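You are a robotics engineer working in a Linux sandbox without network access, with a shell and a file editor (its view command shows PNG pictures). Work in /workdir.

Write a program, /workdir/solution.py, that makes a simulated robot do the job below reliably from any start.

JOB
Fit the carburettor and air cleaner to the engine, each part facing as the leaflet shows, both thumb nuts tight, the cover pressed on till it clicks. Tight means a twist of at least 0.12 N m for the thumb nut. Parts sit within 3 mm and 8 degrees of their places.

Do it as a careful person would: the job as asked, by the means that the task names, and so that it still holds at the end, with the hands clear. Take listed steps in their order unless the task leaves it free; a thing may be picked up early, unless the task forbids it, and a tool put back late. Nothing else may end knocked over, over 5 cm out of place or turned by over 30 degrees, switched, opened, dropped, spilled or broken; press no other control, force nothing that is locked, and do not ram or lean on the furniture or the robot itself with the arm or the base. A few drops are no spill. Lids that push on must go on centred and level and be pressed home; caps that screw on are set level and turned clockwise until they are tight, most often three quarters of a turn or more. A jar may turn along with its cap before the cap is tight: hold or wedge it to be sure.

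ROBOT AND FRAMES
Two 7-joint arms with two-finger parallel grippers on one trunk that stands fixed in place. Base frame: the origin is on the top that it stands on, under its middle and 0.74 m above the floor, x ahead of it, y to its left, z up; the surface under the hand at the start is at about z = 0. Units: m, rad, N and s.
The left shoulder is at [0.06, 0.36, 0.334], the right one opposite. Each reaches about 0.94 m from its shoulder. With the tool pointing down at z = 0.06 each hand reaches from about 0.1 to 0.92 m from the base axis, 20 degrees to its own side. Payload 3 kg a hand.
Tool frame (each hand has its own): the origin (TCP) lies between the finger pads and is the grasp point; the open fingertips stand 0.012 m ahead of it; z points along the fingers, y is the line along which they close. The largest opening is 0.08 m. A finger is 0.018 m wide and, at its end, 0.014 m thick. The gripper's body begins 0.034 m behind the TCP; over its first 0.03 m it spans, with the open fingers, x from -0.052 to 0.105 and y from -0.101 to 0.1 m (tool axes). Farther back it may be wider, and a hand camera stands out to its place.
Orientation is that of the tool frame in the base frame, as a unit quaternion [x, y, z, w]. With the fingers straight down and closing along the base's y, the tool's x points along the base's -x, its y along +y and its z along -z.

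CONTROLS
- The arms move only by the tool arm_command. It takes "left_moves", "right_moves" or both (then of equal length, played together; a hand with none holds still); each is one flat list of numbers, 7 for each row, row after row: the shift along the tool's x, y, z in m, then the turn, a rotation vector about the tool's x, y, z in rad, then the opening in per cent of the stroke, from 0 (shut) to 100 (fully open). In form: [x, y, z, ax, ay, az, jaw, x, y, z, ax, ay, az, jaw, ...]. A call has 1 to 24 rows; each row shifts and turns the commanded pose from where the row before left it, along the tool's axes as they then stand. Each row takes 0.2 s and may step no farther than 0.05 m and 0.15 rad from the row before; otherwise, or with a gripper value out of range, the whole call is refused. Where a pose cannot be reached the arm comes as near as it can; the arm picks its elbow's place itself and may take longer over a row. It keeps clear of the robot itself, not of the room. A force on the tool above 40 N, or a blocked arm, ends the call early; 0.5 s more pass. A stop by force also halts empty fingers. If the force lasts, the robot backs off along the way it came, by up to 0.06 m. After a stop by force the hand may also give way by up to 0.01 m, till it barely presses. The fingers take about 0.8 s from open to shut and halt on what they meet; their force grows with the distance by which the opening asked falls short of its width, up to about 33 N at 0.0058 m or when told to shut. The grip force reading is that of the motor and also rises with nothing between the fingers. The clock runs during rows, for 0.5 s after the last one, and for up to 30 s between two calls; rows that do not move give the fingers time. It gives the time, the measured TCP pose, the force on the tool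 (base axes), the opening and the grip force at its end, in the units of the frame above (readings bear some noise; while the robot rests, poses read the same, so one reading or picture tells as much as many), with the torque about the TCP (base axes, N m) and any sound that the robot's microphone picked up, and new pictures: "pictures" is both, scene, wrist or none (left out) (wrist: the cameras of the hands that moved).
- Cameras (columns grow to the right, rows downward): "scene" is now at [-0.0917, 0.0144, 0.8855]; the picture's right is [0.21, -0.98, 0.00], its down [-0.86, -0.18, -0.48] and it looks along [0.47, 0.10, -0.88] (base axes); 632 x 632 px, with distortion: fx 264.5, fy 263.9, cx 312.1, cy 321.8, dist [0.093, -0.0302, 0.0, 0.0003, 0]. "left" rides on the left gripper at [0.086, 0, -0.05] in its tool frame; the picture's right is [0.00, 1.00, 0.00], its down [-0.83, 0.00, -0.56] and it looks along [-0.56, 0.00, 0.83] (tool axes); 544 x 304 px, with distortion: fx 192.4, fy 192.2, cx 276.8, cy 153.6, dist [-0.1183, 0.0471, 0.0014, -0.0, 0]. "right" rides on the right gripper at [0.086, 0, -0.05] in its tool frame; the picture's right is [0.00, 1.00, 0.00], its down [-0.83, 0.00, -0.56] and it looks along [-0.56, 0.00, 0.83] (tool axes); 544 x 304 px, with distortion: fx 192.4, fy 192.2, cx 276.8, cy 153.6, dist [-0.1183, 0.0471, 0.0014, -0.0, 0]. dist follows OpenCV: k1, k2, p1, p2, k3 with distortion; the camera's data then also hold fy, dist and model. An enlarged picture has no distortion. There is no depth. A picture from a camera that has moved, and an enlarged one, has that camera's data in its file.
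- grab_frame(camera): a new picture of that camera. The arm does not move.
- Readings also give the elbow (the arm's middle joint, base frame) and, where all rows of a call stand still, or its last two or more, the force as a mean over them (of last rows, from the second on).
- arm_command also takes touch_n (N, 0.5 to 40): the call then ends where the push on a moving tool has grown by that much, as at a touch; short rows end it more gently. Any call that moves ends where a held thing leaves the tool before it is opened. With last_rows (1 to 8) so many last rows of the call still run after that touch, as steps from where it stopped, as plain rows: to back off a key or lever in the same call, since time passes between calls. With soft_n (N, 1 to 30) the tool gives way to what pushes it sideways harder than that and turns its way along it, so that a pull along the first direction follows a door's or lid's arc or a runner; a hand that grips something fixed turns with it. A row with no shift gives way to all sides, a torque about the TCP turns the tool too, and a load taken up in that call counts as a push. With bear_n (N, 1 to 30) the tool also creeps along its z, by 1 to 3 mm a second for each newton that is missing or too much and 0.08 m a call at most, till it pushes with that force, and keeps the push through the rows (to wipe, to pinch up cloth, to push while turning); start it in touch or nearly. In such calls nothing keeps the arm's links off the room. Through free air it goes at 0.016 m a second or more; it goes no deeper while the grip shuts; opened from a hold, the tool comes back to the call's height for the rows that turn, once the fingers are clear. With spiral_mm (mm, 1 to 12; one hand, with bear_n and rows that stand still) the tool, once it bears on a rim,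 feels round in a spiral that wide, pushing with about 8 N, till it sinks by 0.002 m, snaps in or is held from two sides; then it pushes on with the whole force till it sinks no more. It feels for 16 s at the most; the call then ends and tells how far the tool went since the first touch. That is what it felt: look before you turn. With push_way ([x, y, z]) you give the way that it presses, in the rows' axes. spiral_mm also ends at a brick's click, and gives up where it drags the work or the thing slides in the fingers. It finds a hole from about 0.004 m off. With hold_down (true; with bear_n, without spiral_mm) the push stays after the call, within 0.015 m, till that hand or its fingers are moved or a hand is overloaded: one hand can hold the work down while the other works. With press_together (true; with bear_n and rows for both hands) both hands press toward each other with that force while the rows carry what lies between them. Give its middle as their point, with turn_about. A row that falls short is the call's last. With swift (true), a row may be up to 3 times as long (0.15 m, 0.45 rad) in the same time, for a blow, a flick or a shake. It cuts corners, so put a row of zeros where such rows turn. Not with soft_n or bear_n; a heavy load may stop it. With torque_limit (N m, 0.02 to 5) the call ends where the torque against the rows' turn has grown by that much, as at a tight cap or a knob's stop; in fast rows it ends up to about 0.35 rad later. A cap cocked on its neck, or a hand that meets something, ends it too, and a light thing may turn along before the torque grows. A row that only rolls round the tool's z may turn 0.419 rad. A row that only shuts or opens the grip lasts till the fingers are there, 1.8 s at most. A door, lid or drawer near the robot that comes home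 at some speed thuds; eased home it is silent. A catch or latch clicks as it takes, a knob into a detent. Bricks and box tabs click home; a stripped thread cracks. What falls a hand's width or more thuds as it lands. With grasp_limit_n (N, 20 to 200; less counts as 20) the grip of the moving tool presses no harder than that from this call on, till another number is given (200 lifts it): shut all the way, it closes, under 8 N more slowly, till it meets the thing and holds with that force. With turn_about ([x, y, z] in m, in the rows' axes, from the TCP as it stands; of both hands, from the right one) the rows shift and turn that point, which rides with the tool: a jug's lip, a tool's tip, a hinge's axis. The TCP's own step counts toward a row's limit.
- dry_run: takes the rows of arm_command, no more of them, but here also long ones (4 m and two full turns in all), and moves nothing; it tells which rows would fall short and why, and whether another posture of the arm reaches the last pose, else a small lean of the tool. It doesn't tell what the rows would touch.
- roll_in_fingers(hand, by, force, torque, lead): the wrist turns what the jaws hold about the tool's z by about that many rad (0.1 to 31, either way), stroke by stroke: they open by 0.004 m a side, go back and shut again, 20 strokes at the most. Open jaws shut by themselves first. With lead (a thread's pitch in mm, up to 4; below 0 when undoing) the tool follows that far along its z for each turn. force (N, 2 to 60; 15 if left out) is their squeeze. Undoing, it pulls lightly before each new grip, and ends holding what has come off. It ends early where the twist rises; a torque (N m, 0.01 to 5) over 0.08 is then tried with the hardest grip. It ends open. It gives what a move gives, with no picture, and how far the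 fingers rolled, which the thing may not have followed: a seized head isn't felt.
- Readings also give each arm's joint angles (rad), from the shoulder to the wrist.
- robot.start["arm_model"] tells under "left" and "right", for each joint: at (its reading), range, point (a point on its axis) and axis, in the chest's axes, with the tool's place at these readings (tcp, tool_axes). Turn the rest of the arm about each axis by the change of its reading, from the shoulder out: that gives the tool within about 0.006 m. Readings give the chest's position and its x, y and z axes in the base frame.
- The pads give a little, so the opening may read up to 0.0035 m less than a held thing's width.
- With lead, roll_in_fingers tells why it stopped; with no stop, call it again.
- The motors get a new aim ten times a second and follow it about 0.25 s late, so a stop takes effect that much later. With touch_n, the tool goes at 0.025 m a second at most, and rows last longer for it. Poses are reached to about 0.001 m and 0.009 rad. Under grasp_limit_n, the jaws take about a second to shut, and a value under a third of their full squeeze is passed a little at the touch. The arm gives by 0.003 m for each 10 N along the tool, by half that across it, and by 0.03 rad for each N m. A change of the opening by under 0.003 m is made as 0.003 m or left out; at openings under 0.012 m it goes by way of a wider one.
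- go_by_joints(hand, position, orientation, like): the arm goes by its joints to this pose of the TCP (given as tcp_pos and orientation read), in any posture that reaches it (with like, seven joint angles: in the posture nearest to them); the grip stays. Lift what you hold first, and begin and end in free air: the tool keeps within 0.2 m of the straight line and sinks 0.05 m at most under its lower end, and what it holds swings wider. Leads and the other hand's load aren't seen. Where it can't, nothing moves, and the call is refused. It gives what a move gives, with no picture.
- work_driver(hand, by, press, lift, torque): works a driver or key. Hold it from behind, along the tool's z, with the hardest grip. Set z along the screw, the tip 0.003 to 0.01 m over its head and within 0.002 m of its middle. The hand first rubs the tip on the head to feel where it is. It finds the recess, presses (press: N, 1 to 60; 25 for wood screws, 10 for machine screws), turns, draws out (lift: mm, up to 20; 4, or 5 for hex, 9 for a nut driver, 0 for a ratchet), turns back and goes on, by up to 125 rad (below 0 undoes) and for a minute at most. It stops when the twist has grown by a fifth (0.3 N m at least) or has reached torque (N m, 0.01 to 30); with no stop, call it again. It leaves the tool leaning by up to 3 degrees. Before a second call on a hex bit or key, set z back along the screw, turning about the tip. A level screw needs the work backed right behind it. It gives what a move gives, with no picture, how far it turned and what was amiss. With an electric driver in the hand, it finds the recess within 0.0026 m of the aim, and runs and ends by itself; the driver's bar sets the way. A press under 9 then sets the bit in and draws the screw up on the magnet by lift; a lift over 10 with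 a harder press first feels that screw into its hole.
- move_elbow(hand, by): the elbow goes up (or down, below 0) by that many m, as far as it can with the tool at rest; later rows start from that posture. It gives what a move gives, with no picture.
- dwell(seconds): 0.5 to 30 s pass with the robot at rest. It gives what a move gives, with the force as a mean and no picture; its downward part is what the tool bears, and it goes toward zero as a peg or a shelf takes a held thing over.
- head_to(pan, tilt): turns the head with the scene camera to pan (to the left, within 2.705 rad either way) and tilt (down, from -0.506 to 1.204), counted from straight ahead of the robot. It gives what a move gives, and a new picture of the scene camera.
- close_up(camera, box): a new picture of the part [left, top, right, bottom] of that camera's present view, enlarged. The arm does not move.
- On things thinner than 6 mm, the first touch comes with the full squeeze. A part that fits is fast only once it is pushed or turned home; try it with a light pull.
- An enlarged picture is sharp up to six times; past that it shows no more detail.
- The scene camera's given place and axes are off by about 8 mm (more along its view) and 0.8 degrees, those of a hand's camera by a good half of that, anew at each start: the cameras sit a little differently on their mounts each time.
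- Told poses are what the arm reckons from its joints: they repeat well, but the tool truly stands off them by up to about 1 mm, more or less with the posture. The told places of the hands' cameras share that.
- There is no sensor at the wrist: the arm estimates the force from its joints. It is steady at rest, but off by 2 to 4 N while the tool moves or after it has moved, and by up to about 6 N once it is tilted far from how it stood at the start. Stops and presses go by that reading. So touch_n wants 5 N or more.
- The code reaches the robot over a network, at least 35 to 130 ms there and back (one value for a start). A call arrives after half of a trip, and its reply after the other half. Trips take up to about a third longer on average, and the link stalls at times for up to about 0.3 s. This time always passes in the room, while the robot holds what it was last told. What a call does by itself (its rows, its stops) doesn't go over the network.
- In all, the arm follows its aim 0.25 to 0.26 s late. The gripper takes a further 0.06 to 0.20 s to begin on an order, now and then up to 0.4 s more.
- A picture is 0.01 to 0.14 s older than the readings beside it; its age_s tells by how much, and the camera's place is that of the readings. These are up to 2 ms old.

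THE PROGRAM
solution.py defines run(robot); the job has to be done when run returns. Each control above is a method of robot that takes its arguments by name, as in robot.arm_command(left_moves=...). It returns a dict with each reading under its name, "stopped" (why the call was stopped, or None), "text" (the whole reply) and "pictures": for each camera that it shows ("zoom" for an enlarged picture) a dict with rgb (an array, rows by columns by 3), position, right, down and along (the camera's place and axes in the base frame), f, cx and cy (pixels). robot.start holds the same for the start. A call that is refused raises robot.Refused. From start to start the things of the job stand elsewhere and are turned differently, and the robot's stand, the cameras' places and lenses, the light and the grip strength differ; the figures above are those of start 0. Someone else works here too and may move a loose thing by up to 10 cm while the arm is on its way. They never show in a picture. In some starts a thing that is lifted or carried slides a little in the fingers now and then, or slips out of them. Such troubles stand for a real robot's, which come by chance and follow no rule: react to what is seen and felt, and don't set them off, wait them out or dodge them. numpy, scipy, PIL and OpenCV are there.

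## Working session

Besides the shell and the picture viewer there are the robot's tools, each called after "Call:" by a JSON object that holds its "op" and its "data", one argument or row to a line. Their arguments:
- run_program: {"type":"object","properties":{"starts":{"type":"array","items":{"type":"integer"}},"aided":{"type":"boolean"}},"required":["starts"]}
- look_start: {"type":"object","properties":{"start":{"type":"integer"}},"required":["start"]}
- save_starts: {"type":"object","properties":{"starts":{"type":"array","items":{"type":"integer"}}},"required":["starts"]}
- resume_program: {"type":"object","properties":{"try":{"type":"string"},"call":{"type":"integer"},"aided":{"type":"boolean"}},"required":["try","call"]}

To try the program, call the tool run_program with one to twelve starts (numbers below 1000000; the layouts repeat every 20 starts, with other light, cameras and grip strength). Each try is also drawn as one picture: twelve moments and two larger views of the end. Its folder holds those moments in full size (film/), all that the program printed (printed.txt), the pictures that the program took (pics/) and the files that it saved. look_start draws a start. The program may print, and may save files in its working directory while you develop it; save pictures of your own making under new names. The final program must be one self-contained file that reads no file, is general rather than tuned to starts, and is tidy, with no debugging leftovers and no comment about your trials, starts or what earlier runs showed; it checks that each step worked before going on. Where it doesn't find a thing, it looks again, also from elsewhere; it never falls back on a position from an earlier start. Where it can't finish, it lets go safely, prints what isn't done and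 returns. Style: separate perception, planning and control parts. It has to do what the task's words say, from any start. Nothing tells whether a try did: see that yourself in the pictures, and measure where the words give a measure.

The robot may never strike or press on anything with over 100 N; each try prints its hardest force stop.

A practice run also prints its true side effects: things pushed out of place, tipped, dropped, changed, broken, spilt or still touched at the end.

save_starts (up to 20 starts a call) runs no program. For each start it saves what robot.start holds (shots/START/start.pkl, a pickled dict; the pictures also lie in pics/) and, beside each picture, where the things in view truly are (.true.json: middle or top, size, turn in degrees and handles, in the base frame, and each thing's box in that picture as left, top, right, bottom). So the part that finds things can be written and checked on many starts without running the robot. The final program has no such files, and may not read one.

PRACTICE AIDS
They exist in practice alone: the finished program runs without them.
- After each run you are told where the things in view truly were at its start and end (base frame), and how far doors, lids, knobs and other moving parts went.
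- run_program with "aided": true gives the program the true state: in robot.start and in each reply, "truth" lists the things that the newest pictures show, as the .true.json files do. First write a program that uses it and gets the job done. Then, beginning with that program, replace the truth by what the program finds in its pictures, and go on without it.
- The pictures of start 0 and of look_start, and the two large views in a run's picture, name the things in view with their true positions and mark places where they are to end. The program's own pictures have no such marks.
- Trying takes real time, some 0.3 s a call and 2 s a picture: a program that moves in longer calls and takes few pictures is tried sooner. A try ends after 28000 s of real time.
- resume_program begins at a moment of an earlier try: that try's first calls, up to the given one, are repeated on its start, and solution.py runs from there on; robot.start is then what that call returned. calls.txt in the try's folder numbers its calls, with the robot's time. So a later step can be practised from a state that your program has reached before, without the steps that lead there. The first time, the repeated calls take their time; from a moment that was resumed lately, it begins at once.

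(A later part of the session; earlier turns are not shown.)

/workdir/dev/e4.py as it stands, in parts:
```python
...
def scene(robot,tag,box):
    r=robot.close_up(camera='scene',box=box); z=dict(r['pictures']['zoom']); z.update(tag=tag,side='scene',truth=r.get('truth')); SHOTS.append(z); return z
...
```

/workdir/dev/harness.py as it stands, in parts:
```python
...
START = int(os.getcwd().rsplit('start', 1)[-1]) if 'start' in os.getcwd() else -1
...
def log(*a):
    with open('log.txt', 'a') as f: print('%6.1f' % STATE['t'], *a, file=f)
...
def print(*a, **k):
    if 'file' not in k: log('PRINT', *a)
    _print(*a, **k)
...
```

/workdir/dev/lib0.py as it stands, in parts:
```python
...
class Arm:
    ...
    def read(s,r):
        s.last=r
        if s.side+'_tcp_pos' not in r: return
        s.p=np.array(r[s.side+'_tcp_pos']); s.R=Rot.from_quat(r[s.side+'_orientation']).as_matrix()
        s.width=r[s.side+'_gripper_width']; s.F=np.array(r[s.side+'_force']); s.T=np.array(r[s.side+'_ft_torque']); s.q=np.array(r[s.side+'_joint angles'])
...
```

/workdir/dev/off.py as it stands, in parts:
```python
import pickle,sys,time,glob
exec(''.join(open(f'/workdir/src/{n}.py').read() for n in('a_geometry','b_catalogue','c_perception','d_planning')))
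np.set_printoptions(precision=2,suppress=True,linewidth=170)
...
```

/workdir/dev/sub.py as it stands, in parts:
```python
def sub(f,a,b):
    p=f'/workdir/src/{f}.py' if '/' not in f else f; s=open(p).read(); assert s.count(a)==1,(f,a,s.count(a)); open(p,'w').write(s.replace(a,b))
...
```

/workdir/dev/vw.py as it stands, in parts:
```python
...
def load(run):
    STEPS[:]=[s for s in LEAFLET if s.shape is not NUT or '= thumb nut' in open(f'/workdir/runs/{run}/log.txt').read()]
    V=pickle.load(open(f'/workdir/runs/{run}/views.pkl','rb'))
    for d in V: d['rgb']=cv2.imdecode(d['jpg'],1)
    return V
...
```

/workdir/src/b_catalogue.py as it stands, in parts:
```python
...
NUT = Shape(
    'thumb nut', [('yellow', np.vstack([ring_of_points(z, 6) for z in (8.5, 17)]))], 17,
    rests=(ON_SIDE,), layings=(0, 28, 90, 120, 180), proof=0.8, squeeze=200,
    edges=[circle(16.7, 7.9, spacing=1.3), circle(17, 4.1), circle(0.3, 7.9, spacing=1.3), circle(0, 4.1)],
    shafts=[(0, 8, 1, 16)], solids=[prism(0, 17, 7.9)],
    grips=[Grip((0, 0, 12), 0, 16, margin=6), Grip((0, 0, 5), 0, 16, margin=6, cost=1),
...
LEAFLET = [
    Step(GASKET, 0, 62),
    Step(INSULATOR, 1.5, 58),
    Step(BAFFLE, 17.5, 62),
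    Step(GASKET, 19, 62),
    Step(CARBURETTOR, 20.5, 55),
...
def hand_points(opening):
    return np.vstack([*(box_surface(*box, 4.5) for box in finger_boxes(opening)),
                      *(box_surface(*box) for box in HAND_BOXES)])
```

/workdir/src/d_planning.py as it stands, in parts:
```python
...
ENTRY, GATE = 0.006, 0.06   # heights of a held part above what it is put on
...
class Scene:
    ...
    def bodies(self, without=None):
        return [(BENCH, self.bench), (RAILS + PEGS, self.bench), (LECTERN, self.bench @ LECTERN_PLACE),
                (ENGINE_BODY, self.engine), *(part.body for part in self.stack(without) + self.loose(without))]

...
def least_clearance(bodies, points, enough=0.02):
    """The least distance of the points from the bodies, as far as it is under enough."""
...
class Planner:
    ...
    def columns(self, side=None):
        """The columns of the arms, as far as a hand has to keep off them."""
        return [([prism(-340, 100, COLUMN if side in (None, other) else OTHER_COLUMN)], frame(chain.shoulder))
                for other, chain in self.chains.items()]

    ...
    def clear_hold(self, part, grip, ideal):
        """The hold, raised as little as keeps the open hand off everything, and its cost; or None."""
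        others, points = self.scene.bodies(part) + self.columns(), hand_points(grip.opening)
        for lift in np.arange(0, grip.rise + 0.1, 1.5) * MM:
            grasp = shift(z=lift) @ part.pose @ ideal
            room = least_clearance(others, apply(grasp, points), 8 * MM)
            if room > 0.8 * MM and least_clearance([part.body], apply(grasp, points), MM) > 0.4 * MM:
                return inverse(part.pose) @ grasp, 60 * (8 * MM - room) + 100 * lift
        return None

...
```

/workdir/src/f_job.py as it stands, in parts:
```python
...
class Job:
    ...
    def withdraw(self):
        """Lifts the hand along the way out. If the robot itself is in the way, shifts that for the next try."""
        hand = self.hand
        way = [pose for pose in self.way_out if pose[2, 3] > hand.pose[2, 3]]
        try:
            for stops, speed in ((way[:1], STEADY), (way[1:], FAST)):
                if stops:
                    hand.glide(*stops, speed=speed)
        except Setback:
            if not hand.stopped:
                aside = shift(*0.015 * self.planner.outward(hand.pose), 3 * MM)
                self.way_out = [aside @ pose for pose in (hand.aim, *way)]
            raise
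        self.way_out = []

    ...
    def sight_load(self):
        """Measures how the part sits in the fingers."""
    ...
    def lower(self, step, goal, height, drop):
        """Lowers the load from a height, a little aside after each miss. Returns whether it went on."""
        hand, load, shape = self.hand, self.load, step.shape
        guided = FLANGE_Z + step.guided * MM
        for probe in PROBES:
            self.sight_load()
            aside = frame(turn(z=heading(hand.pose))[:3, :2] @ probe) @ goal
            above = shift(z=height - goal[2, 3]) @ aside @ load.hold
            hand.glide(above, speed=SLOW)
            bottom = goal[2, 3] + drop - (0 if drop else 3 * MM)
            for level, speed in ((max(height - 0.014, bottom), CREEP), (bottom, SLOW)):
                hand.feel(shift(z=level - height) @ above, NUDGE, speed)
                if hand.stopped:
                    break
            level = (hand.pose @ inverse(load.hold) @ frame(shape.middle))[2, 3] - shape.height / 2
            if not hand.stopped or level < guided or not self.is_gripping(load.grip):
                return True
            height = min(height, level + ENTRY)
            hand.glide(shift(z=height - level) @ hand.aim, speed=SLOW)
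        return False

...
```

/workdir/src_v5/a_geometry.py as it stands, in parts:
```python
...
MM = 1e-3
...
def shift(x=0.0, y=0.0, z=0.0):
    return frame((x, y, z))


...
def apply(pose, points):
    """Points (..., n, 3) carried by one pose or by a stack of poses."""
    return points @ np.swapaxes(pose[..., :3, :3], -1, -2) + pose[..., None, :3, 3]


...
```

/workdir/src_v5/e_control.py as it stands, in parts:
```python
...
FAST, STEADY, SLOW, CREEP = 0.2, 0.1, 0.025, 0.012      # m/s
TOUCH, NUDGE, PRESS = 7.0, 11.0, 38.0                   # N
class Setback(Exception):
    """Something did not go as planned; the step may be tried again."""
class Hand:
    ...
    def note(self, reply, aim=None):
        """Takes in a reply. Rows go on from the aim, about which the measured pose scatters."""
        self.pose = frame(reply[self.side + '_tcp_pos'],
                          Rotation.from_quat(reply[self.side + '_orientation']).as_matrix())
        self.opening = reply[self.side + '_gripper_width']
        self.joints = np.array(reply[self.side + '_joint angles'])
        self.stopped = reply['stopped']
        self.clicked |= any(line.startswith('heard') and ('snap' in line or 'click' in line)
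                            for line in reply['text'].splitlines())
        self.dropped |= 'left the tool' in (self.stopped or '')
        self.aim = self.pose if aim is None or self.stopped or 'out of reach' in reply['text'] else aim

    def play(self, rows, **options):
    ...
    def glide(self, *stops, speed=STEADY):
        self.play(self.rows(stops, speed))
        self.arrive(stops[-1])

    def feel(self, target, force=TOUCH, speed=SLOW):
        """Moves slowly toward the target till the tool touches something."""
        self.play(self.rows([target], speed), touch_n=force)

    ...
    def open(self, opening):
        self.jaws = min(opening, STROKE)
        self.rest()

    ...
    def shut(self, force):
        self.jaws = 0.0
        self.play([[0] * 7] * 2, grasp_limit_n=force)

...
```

```bash
cd /workdir && cat dev/x4.py dev/x8.py dev/build.sh dev/sub.py; python3 - <<'E'
import re,glob,numpy as np
# how parts sit at the first sight_load: support and shift events
for r in ('021','024'):
    for f in sorted(glob.glob(f'runs/{r}_start*/log.txt')):
        p=[l.strip()[:110] for l in open(f) if 'PRINT' in l]
        print(f[5:-8], '; '.join(x.split('PRINT ')[1][:60] for x in p[:6]))
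E
```

```text
# stress: the jaws let go in mid-carry
RNG = np.random.default_rng(START + 1000)
NUTS = START % 3 == 0
if NUTS:
    del LEAFLET[8:]
    DROPS = {6: 2, 7: 2, int(RNG.integers(6)): 1}
    Job.tighten = lambda self, part, nut: None
else:
    LEAFLET[:] = [s for s in LEAFLET if s.shape is not NUT]
    DROPS = {int(k): 1 for k in RNG.choice(9, 5, replace=False)}
_withdraw = Job.withdraw
def withdraw(self):
    k = len(self.done)
    if sys._getframe(1).f_code.co_name != 'pick' or not DROPS.get(k): return _withdraw(self)
    DROPS[k] -= 1; hand, load, u = self.hand, self.load, RNG.random()
    if u < 0.3:
        hand.glide(self.way_out[0], between(self.way_out[0], self.way_out[1], RNG.uniform(0.5, 1)))
    elif u < 0.6:
        hand.glide(*self.way_out[:2], between(self.way_out[1], self.way_out[2], RNG.uniform(0.2, 1)))
    else:
        _withdraw(self)
        d = self.planner.delivery(hand.side, load.part, load.grip, load.hold, self.planner.to_engine(LEAFLET[k]))
        if d: hand.travel(between(hand.aim, d.gate, RNG.uniform(0, 0.7)), hand.joints)
    log('DROP', load.part.shape.name, hand.pose[:3, 3] * 1000)
    hand.open(load.grip.opening); hand.shut(200)
    raise Setback('(test) let go')
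Job.withdraw = withdraw
LEAFLET[:] = [s for s in LEAFLET if s.shape is not NUT]
#!/bin/bash
# build.sh final | build.sh [extra files]
cd /workdir
if [ "$1" = final ]; then cat src/[a-f]_*.py > solution.py; else cat src/[a-f]_*.py dev/harness.py "$@" > solution.py; fi
python3 -c "import ast;ast.parse(open('/workdir/solution.py').read())" && wc -l solution.py
def sub(f,a,b):
    p=f'/workdir/src/{f}.py' if '/' not in f else f; s=open(p).read(); assert s.count(a)==1,(f,a,s.count(a)); open(p,'w').write(s.replace(a,b))
def cut(f,a,b,new):
    p=f'/workdir/src/{f}.py'; s=open(p).read(); i=s.index(a); j=s.index(b,i); open(p,'w').write(s[:i]+new+s[j:])
021_start80 insulator block: the insulator block had to be laid out afre; thumb nut: it lies otherwise than it seemed; thumb nut: the thumb nut had to be laid out afresh; thumb nut: the thumb nut had to be laid out afresh; thumb nut: it lies otherwise than it seemed; The carburettor and the air cleaner are fitted.
021_start81 filter base: the engine was not where it had been; filter base: it is no longer where it was; filter base: the engine was not where it had been; filter base: the engine was not where it had been; The carburettor and the air cleaner are fitted.
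021_start82 insulator block: the insulator block had to be laid out afre; filter cover: the arm fell short; filter cover: the arm fell short; filter cover: the arm fell short; filter cover: the arm fell short; filter cover: the arm fell short
021_start83 insulator block: it does not find its place; insulator block: it does not find its place; insulator block: it needs a fresh grip; insulator block: it lies otherwise than it seemed; filter base: it is no longer where it was; The carburettor and the air cleaner are fitted.
021_start84 filter element: it is not in the fingers as it should be; The carburettor and the air cleaner are fitted.
021_start88 insulator block: it does not find its place; insulator block: it does not find its place; insulator block: it needs a fresh grip; insulator block: it lies otherwise than it seemed; filter base: stopped in row 4 (right hand): the held thing l; filter base: stopped in row 4 (right hand): the held thing l
021_start89 thumb nut: it lies otherwise than it seemed; thumb nut: it lies otherwise than it seemed; thumb nut: it is no longer where it was; The carburettor and the air cleaner are fitted.
021_start90 pre-filter sleeve: it is no longer where it was; The carburettor and the air cleaner are fitted.
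021_start93 filter base: it is not in the fingers as it should be; filter base: it is not in the fingers as it should be; filter base: stopped in row 12 (right hand): the held thing ; filter base: it is no longer where it was; The carburettor and the air cleaner are fitted.
021_start94 insulator block: the insulator block had to be laid out afre; The carburettor and the air cleaner are fitted.
021_start95 carburettor: it is no longer where it was; filter cover: the arm fell short; filter cover: the arm fell short; filter cover: the arm fell short; filter cover: the arm fell short; filter cover: the arm fell short
021_start98 filter cover: the arm fell short; The carburettor and the air cleaner are fitted.
024_start100 insulator block: the insulator block had to be laid out afre; gasket: stopped (right hand): the held thing left the tool; gasket: it lies otherwise than it seemed; gasket: stopped (right hand): the held thing left the tool; gasket: there is no way to take hold of it; gasket: the fingers did not close on it
024_start104 insulator block: the insulator block had to be laid out afre; baffle plate: stopped in row 5 (left hand): the held thing l; baffle plate: it lies otherwise than it seemed; baffle plate: it is no longer where it was; The carburettor and the air cleaner are fitted.
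024_start70 carburettor: stopped in row 1 (left hand): the held thing le; carburettor: stopped in row 7 (left hand): the held thing le; The carburettor and the air cleaner are fitted.
024_start81 insulator block: the insulator block had to be laid out afre; The carburettor and the air cleaner are fitted.
024_start82 insulator block: the insulator block had to be laid out afre; The carburettor and the air cleaner are fitted.
024_start83 insulator block: the insulator block had to be laid out afre; The carburettor and the air cleaner are fitted.
024_start88 gasket: it is not on the engine; gasket: it is no longer where it was; gasket: it is no longer where it was; gasket: it is no longer where it was; gasket: it is no longer where it was; gasket: it is no longer where it was
024_start93 insulator block: the insulator block had to be laid out afre; The carburettor and the air cleaner are fitted.
024_start95 filter base: it is no longer where it was; filter cover: the arm fell short; The carburettor and the air cleaner are fitted.
024_start98 filter cover: the arm fell short; The carburettor and the air cleaner are fitted.
```

```bash
cd /workdir && python3 dev/st.py 024 sight_load sight_engine sight_seated; cat dev/st.py
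```

```text
('sight_engine', '00 gasket') 10 sup [0.92 0.92 0.93 0.93 0.94] med 0.94 err [1.1 1.1 2.7]
('sight_engine', '01 insulator block') 9 sup [0.82 0.83 0.85 0.86 0.86] med 0.86 err [1.3 1.3 1.4]
('sight_engine', '02 baffle plate') 9 sup [0.79 0.92 0.92 0.94 0.95] med 0.95 err [0.8 1.  1.7]
('sight_engine', '03 gasket') 8 sup [0.87 0.88 0.91 0.92 0.92] med 0.92 err [0.7 0.7 1.1]
('sight_engine', '04 carburettor') 8 sup [0.87 0.87 0.9  0.92 0.94] med 0.93 err [0.7 0.8 1. ]
('sight_engine', '05 filter base') 8 sup [0.72 0.78 0.79 0.8  0.8 ] med 0.80 err [0.8 0.9 1.5]
('sight_engine', '06 filter element') 8 sup [0.73 0.75 0.79 0.82 0.84] med 0.83 err [1.  1.2 1.3]
('sight_engine', '07 pre-filter sleeve') 8 sup [0.72 0.73 0.74 0.75 0.75] med 0.75 err [1.2 1.2 1.4]
('sight_engine', '08 filter cover') 8 sup [0.67 0.71 0.72 0.72 0.73] med 0.72 err [1.3 1.6 1.8]
('sight_load', '00 gasket') 20 sup [0.99 0.99 0.99 0.99 0.99] med 1.00 err [1.7 1.7 2.1]
('sight_load', '01 insulator block') 18 sup [0.87 0.89 0.91 0.91 0.92] med 0.94 err [1.6 1.7 2.1]
('sight_load', '02 baffle plate') 18 sup [0.84 0.87 0.89 0.89 0.89] med 0.92 err [2.  2.1 2.5]
('sight_load', '03 gasket') 16 sup [0.98 0.99 0.99 1.   1.  ] med 1.00 err [1.1 1.2 1.3]
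('sight_load', '04 carburettor') 16 sup [0.89 0.92 0.94 0.94 0.95] med 0.95 err [1.9 1.9 2. ]
('sight_load', '05 filter base') 32 sup [0.69 0.69 0.69 0.69 0.7 ] med 0.72 err [1.1 1.1 1.1]
('sight_load', '06 filter element') 18 sup [0.64 0.64 0.79 0.79 0.79] med 0.82 err [1.3 1.4 1.6]
('sight_load', '07 pre-filter sleeve') 20 sup [0.68 0.68 0.72 0.72 0.78] med 0.80 err [1.4 2.  2. ]
('sight_load', '08 filter cover') 16 sup [0.79 0.84 0.84 0.85 0.86] med 0.88 err [1.  1.8 2.2]
('sight_seated', '00 gasket') 1 sup [0.59] med 0.59 err [4.6]
('sight_seated', '05 filter base') 4 sup [0.72 0.77 0.78 0.81] med 0.78 err [0.6 1.  1.1]
import re,glob,sys,collections,numpy as np
D=collections.defaultdict(list)
for f in sorted(glob.glob(f'runs/{sys.argv[1]}_start*/log.txt')):
    k=-1;name=''
    for l in open(f):
        m=re.search(r'===== (.*) cpu',l)
        if m: k+=1; name='%02d %s'%(k,m[1])
        m=re.search(r' v\d+ (\S+) (\S+) (.*) sup (\S+) col (\S+) .*?(?:ERR \[([^]]*)\].*)?$',l)
        if m and m[1] in sys.argv[2:] and m[2]!='refine' or m and m[1]=='<genexpr>' and 'seated' in sys.argv:
            e=re.search(r'ERR \[([^]]*)\]',l)
            D[(m[1],name)].append((float(m[4]),float(m[5]),np.linalg.norm(np.array(e[1].split(),float)[:2]) if e else np.nan))
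for k in sorted(D):
    a=np.array(D[k]); print(k,len(a),'sup',np.sort(a[:,0])[:5],'med %.2f'%np.median(a[:,0]),'err',np.sort(a[~np.isnan(a[:,2]),2])[-3:].round(1))
```

```bash
cd /workdir && cp -r src src_v6 && python3 - <<'E'
exec(open('dev/sub.py').read())
sub('f_job','''            for level, speed in ((max(height - 0.014, bottom), CREEP), (bottom, SLOW)):
                hand.feel(shift(z=level - height) @ above, NUDGE, speed)
                if hand.stopped:
                    break
''','''            hand.feel(shift(z=max(bottom - height, -ENTRY - 5 * MM)) @ above, NUDGE, CREEP)
            if shape.fold:      # where one hole misses its stud, the part swings in the fingers
                self.sight_load()
            if not hand.stopped:
                hand.feel(shift(z=bottom - height) @ above, NUDGE)
''')
sub('f_job','''            if not hand.stopped:
                aside =''','''            if hand.hindered:
                aside =''')
sub('e_control','''        self.aim = self.pose if aim is None or self.stopped or 'out of reach' in reply['text'] else aim
''','''        self.hindered = 'out of reach' in reply['text']
        self.aim = self.pose if aim is None or self.stopped or self.hindered else aim
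''')
sub('d_planning','''        """The hold, raised as little as keeps the open hand off everything, and its cost; or None."""
        others, points = self.scene.bodies(part) + self.columns(), hand_points(grip.opening)
''','''        """The hold, raised as little as lets the hand close on the part alone, and its cost; or None."""
        others, points = self.scene.bodies(part) + self.columns(), hand_points(grip.opening)
''')
sub('d_planning','''            if room > 0.8 * MM and least_clearance([part.body], apply(grasp, points), MM) > 0.4 * MM:
''','''            if (room > 0.8 * MM and least_clearance([part.body], apply(grasp, points), MM) > 0.4 * MM
                    and least_clearance(others, apply(grasp, hand_points(grip.width * MM)), MM) >= 0):
''')
E
cat dev/t4.py | head -30; (python3 dev/t4.py 0 1 2 3 4 5 6 7 8 9 > /tmp/t4a.txt 2>&1 &  python3 dev/t4.py 10 11 12 13 14 15 16 17 18 19 > /tmp/t4b.txt 2>&1; wait); cat /tmp/t4a.txt /tmp/t4b.txt | wc -l; grep -h -i "none\|error" /tmp/t4a.txt /tmp/t4b.txt | head; head -14 /tmp/t4a.txt
```

```text
exec(open('/workdir/dev/off.py').read())
import os
L=pickle.load(open('dev/layouts.pkl','rb'))
def scene_of(n):
    T=L[n]; y0=[t for t in T if t['name']=='filter base'][0]['centre'][1]+.195; y0=round(y0*20)/20
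    sc=Scene(); sc.engine=sc.bench=shift(.375,y0,.098)@turn(z=-np.pi/2)
    for name,sh in SH.items():
        ts=[t for t in T if t['name']==name]
        for part,t in zip([p for p in sc.parts if p.shape is sh],ts):
            c=np.array(t['centre'])
            if sh is BAFFLE: c[2]=.02
            lean=turn(y=-t['tilt']*DEG) if c[0]<.4 else turn(y=t['tilt']*DEG)
            if sh in(COVER,ELEMENT) and abs(c[1]-y0)>.37 and .25<c[0]<.5: lean=turn(x=t['tilt']*DEG)
            if sh is NUT and t['tilt']>60: part.pose=frame(c)@turn(z=t['yaw']*DEG)@ON_SIDE@frame(-sh.middle); continue
            part.pose=frame(c)@lean@turn(z=t['yaw']*DEG)@frame(-sh.middle)
    return sc
if __name__=='__main__':
  for n in map(int,sys.argv[1:]):
    sc=scene_of(n); pl=Planner(pickle.load(open(f'shots/{n}/start.pkl','rb')),sc); print('layout',n)
    for step,part in zip(LEAFLET,sc.parts):
        if part.pose is None: print('  missing',step.shape.name); part.pose=sc.seat(step); part.step=step; continue
        t0=time.time(); seat=sc.seat(step)
        for kind,errand in enumerate([pl.to_engine(step)]+pl.to_board(part)):
            f=next(pl.transfers(part,errand),None)
            if f:
                d=pl.delivery(f.side,part,f.grip,f.hold,errand); g=part.pose@f.hold
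                print('  %-17s %.1fs kind %d %-5s ang %3d relpitch %3.0f tilt %2.0f cost %.2f+%.2f drop %2.0f back %3.0f'%(step.shape.name,time.time()-t0,kind,f.side,f.grip.angle,180-tilt(f.hold)/DEG,180-tilt(g)/DEG,f.cost,d.cost,d.drop*1000,np.linalg.norm((d.gate-d.goal@f.hold)[:2,3])*1000),f.joints.round(1),d.goal[:3,3]*1000 if kind else '')
                break
        else: print('  %-17s %.1fs NONE'%(step.shape.name,time.time()-t0))
        part.pose=seat; part.step=step
240
layout 0
  gasket            0.5s kind 0 right ang   0 relpitch   0 tilt  0 cost 1.91+0.08 drop  5 back   5 [ 1.2  0.6 -0.1  1.2  0.   1.3 -0.4] 
  insulator block   1.3s kind 1 left  ang  27 relpitch  60 tilt 40 cost 4.14+0.13 drop  7 back  86 [-1.8  0.6  2.2  2.5 -0.8  1.8  0.2] [415. 490.  10.]
  baffle plate      0.3s kind 0 left  ang  90 relpitch  12 tilt 12 cost 1.35+0.33 drop 13 back  26 [-0.6 -0.5  0.1  2.7 -0.1  1.2 -0.5] 
  gasket            0.4s kind 0 left  ang   0 relpitch  22 tilt 22 cost 1.58+0.55 drop 31 back  55 [-0.2 -0.6  0.   2.8  0.4  1.1  1.2] 
  carburettor       0.2s kind 0 left  ang  90 relpitch   0 tilt  0 cost 0.31+0.25 drop  0 back  10 [-0.1 -0.4 -0.   2.6 -0.   1.  -2.1] 
  filter base       0.4s kind 0 right ang  45 relpitch   0 tilt  0 cost 0.94+0.01 drop  0 back  63 [ 0.6  0.   0.1  2.1 -0.   1.  -1.6] 
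  thumb nut         1.8s kind 3 right ang   0 relpitch  97 tilt  7 cost 2.01+0.05 drop  0 back  27 [ 1.2  0.1 -0.   2.   0.1  1.1  1.1] [ 415.   -110.     17.79]
  thumb nut         0.8s kind 0 right ang   0 relpitch   0 tilt  0 cost 1.11+0.00 drop  0 back   1 [ 1.2 -0.4  0.   2.6  0.   1.  -1. ] 
  filter element    0.9s kind 0 right ang   0 relpitch   0 tilt  0 cost 0.34+0.00 drop  0 back  52 [ 0.2 -0.3  0.   2.4  0.   1.  -0.9] 
  pre-filter sleeve 1.0s kind 0 right ang   0 relpitch   0 tilt  0 cost 0.86+0.17 drop 11 back  58 [ 0.9 -0.3  0.   2.5  0.   1.  -1.2] 
  filter cover      0.4s kind 0 left  ang   0 relpitch   0 tilt  7 cost 1.55+0.16 drop  0 back  66 [ 1.3  0.1 -0.   2.1 -0.1  1.  -0.9] 
layout 1
  gasket            0.4s kind 0 right ang   0 relpitch   0 tilt  0 cost 1.65+0.09 drop  5 back   5 [ 1.2  0.3 -0.1  1.8  0.   1.1 -0.4] 
```

```bash
cd /workdir && cat > dev/x9.py <<'E'
# stress: the jaws let go over the engine
RNG = np.random.default_rng(START + 2000)
LEAFLET[:] = [s for s in LEAFLET if s.shape is not NUT]
DROPS = {START % 4: 1, 4 + START % 5: 1}
del LEAFLET[max(DROPS) + 1:]
_deliver = Job.deliver
def deliver(self, errand):
    k = len(self.done)
    d = _deliver(self, errand)
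    if not d or sys._getframe(1).f_code.co_name != 'insert' or not DROPS.get(k): return d
    DROPS[k] -= 1; hand, load = self.hand, self.load
    hand.glide(shift(*RNG.normal(0, 0.012, 2), 0.005) @ hand.aim)
    log('DROP', load.part.shape.name, hand.pose[:3, 3] * 1000)
    hand.open(load.grip.opening); hand.shut(200)
    raise Setback('(test) let go')
Job.deliver = deliver
E
dev/build.sh dev/x9.py
```

```text
1950 solution.py
```

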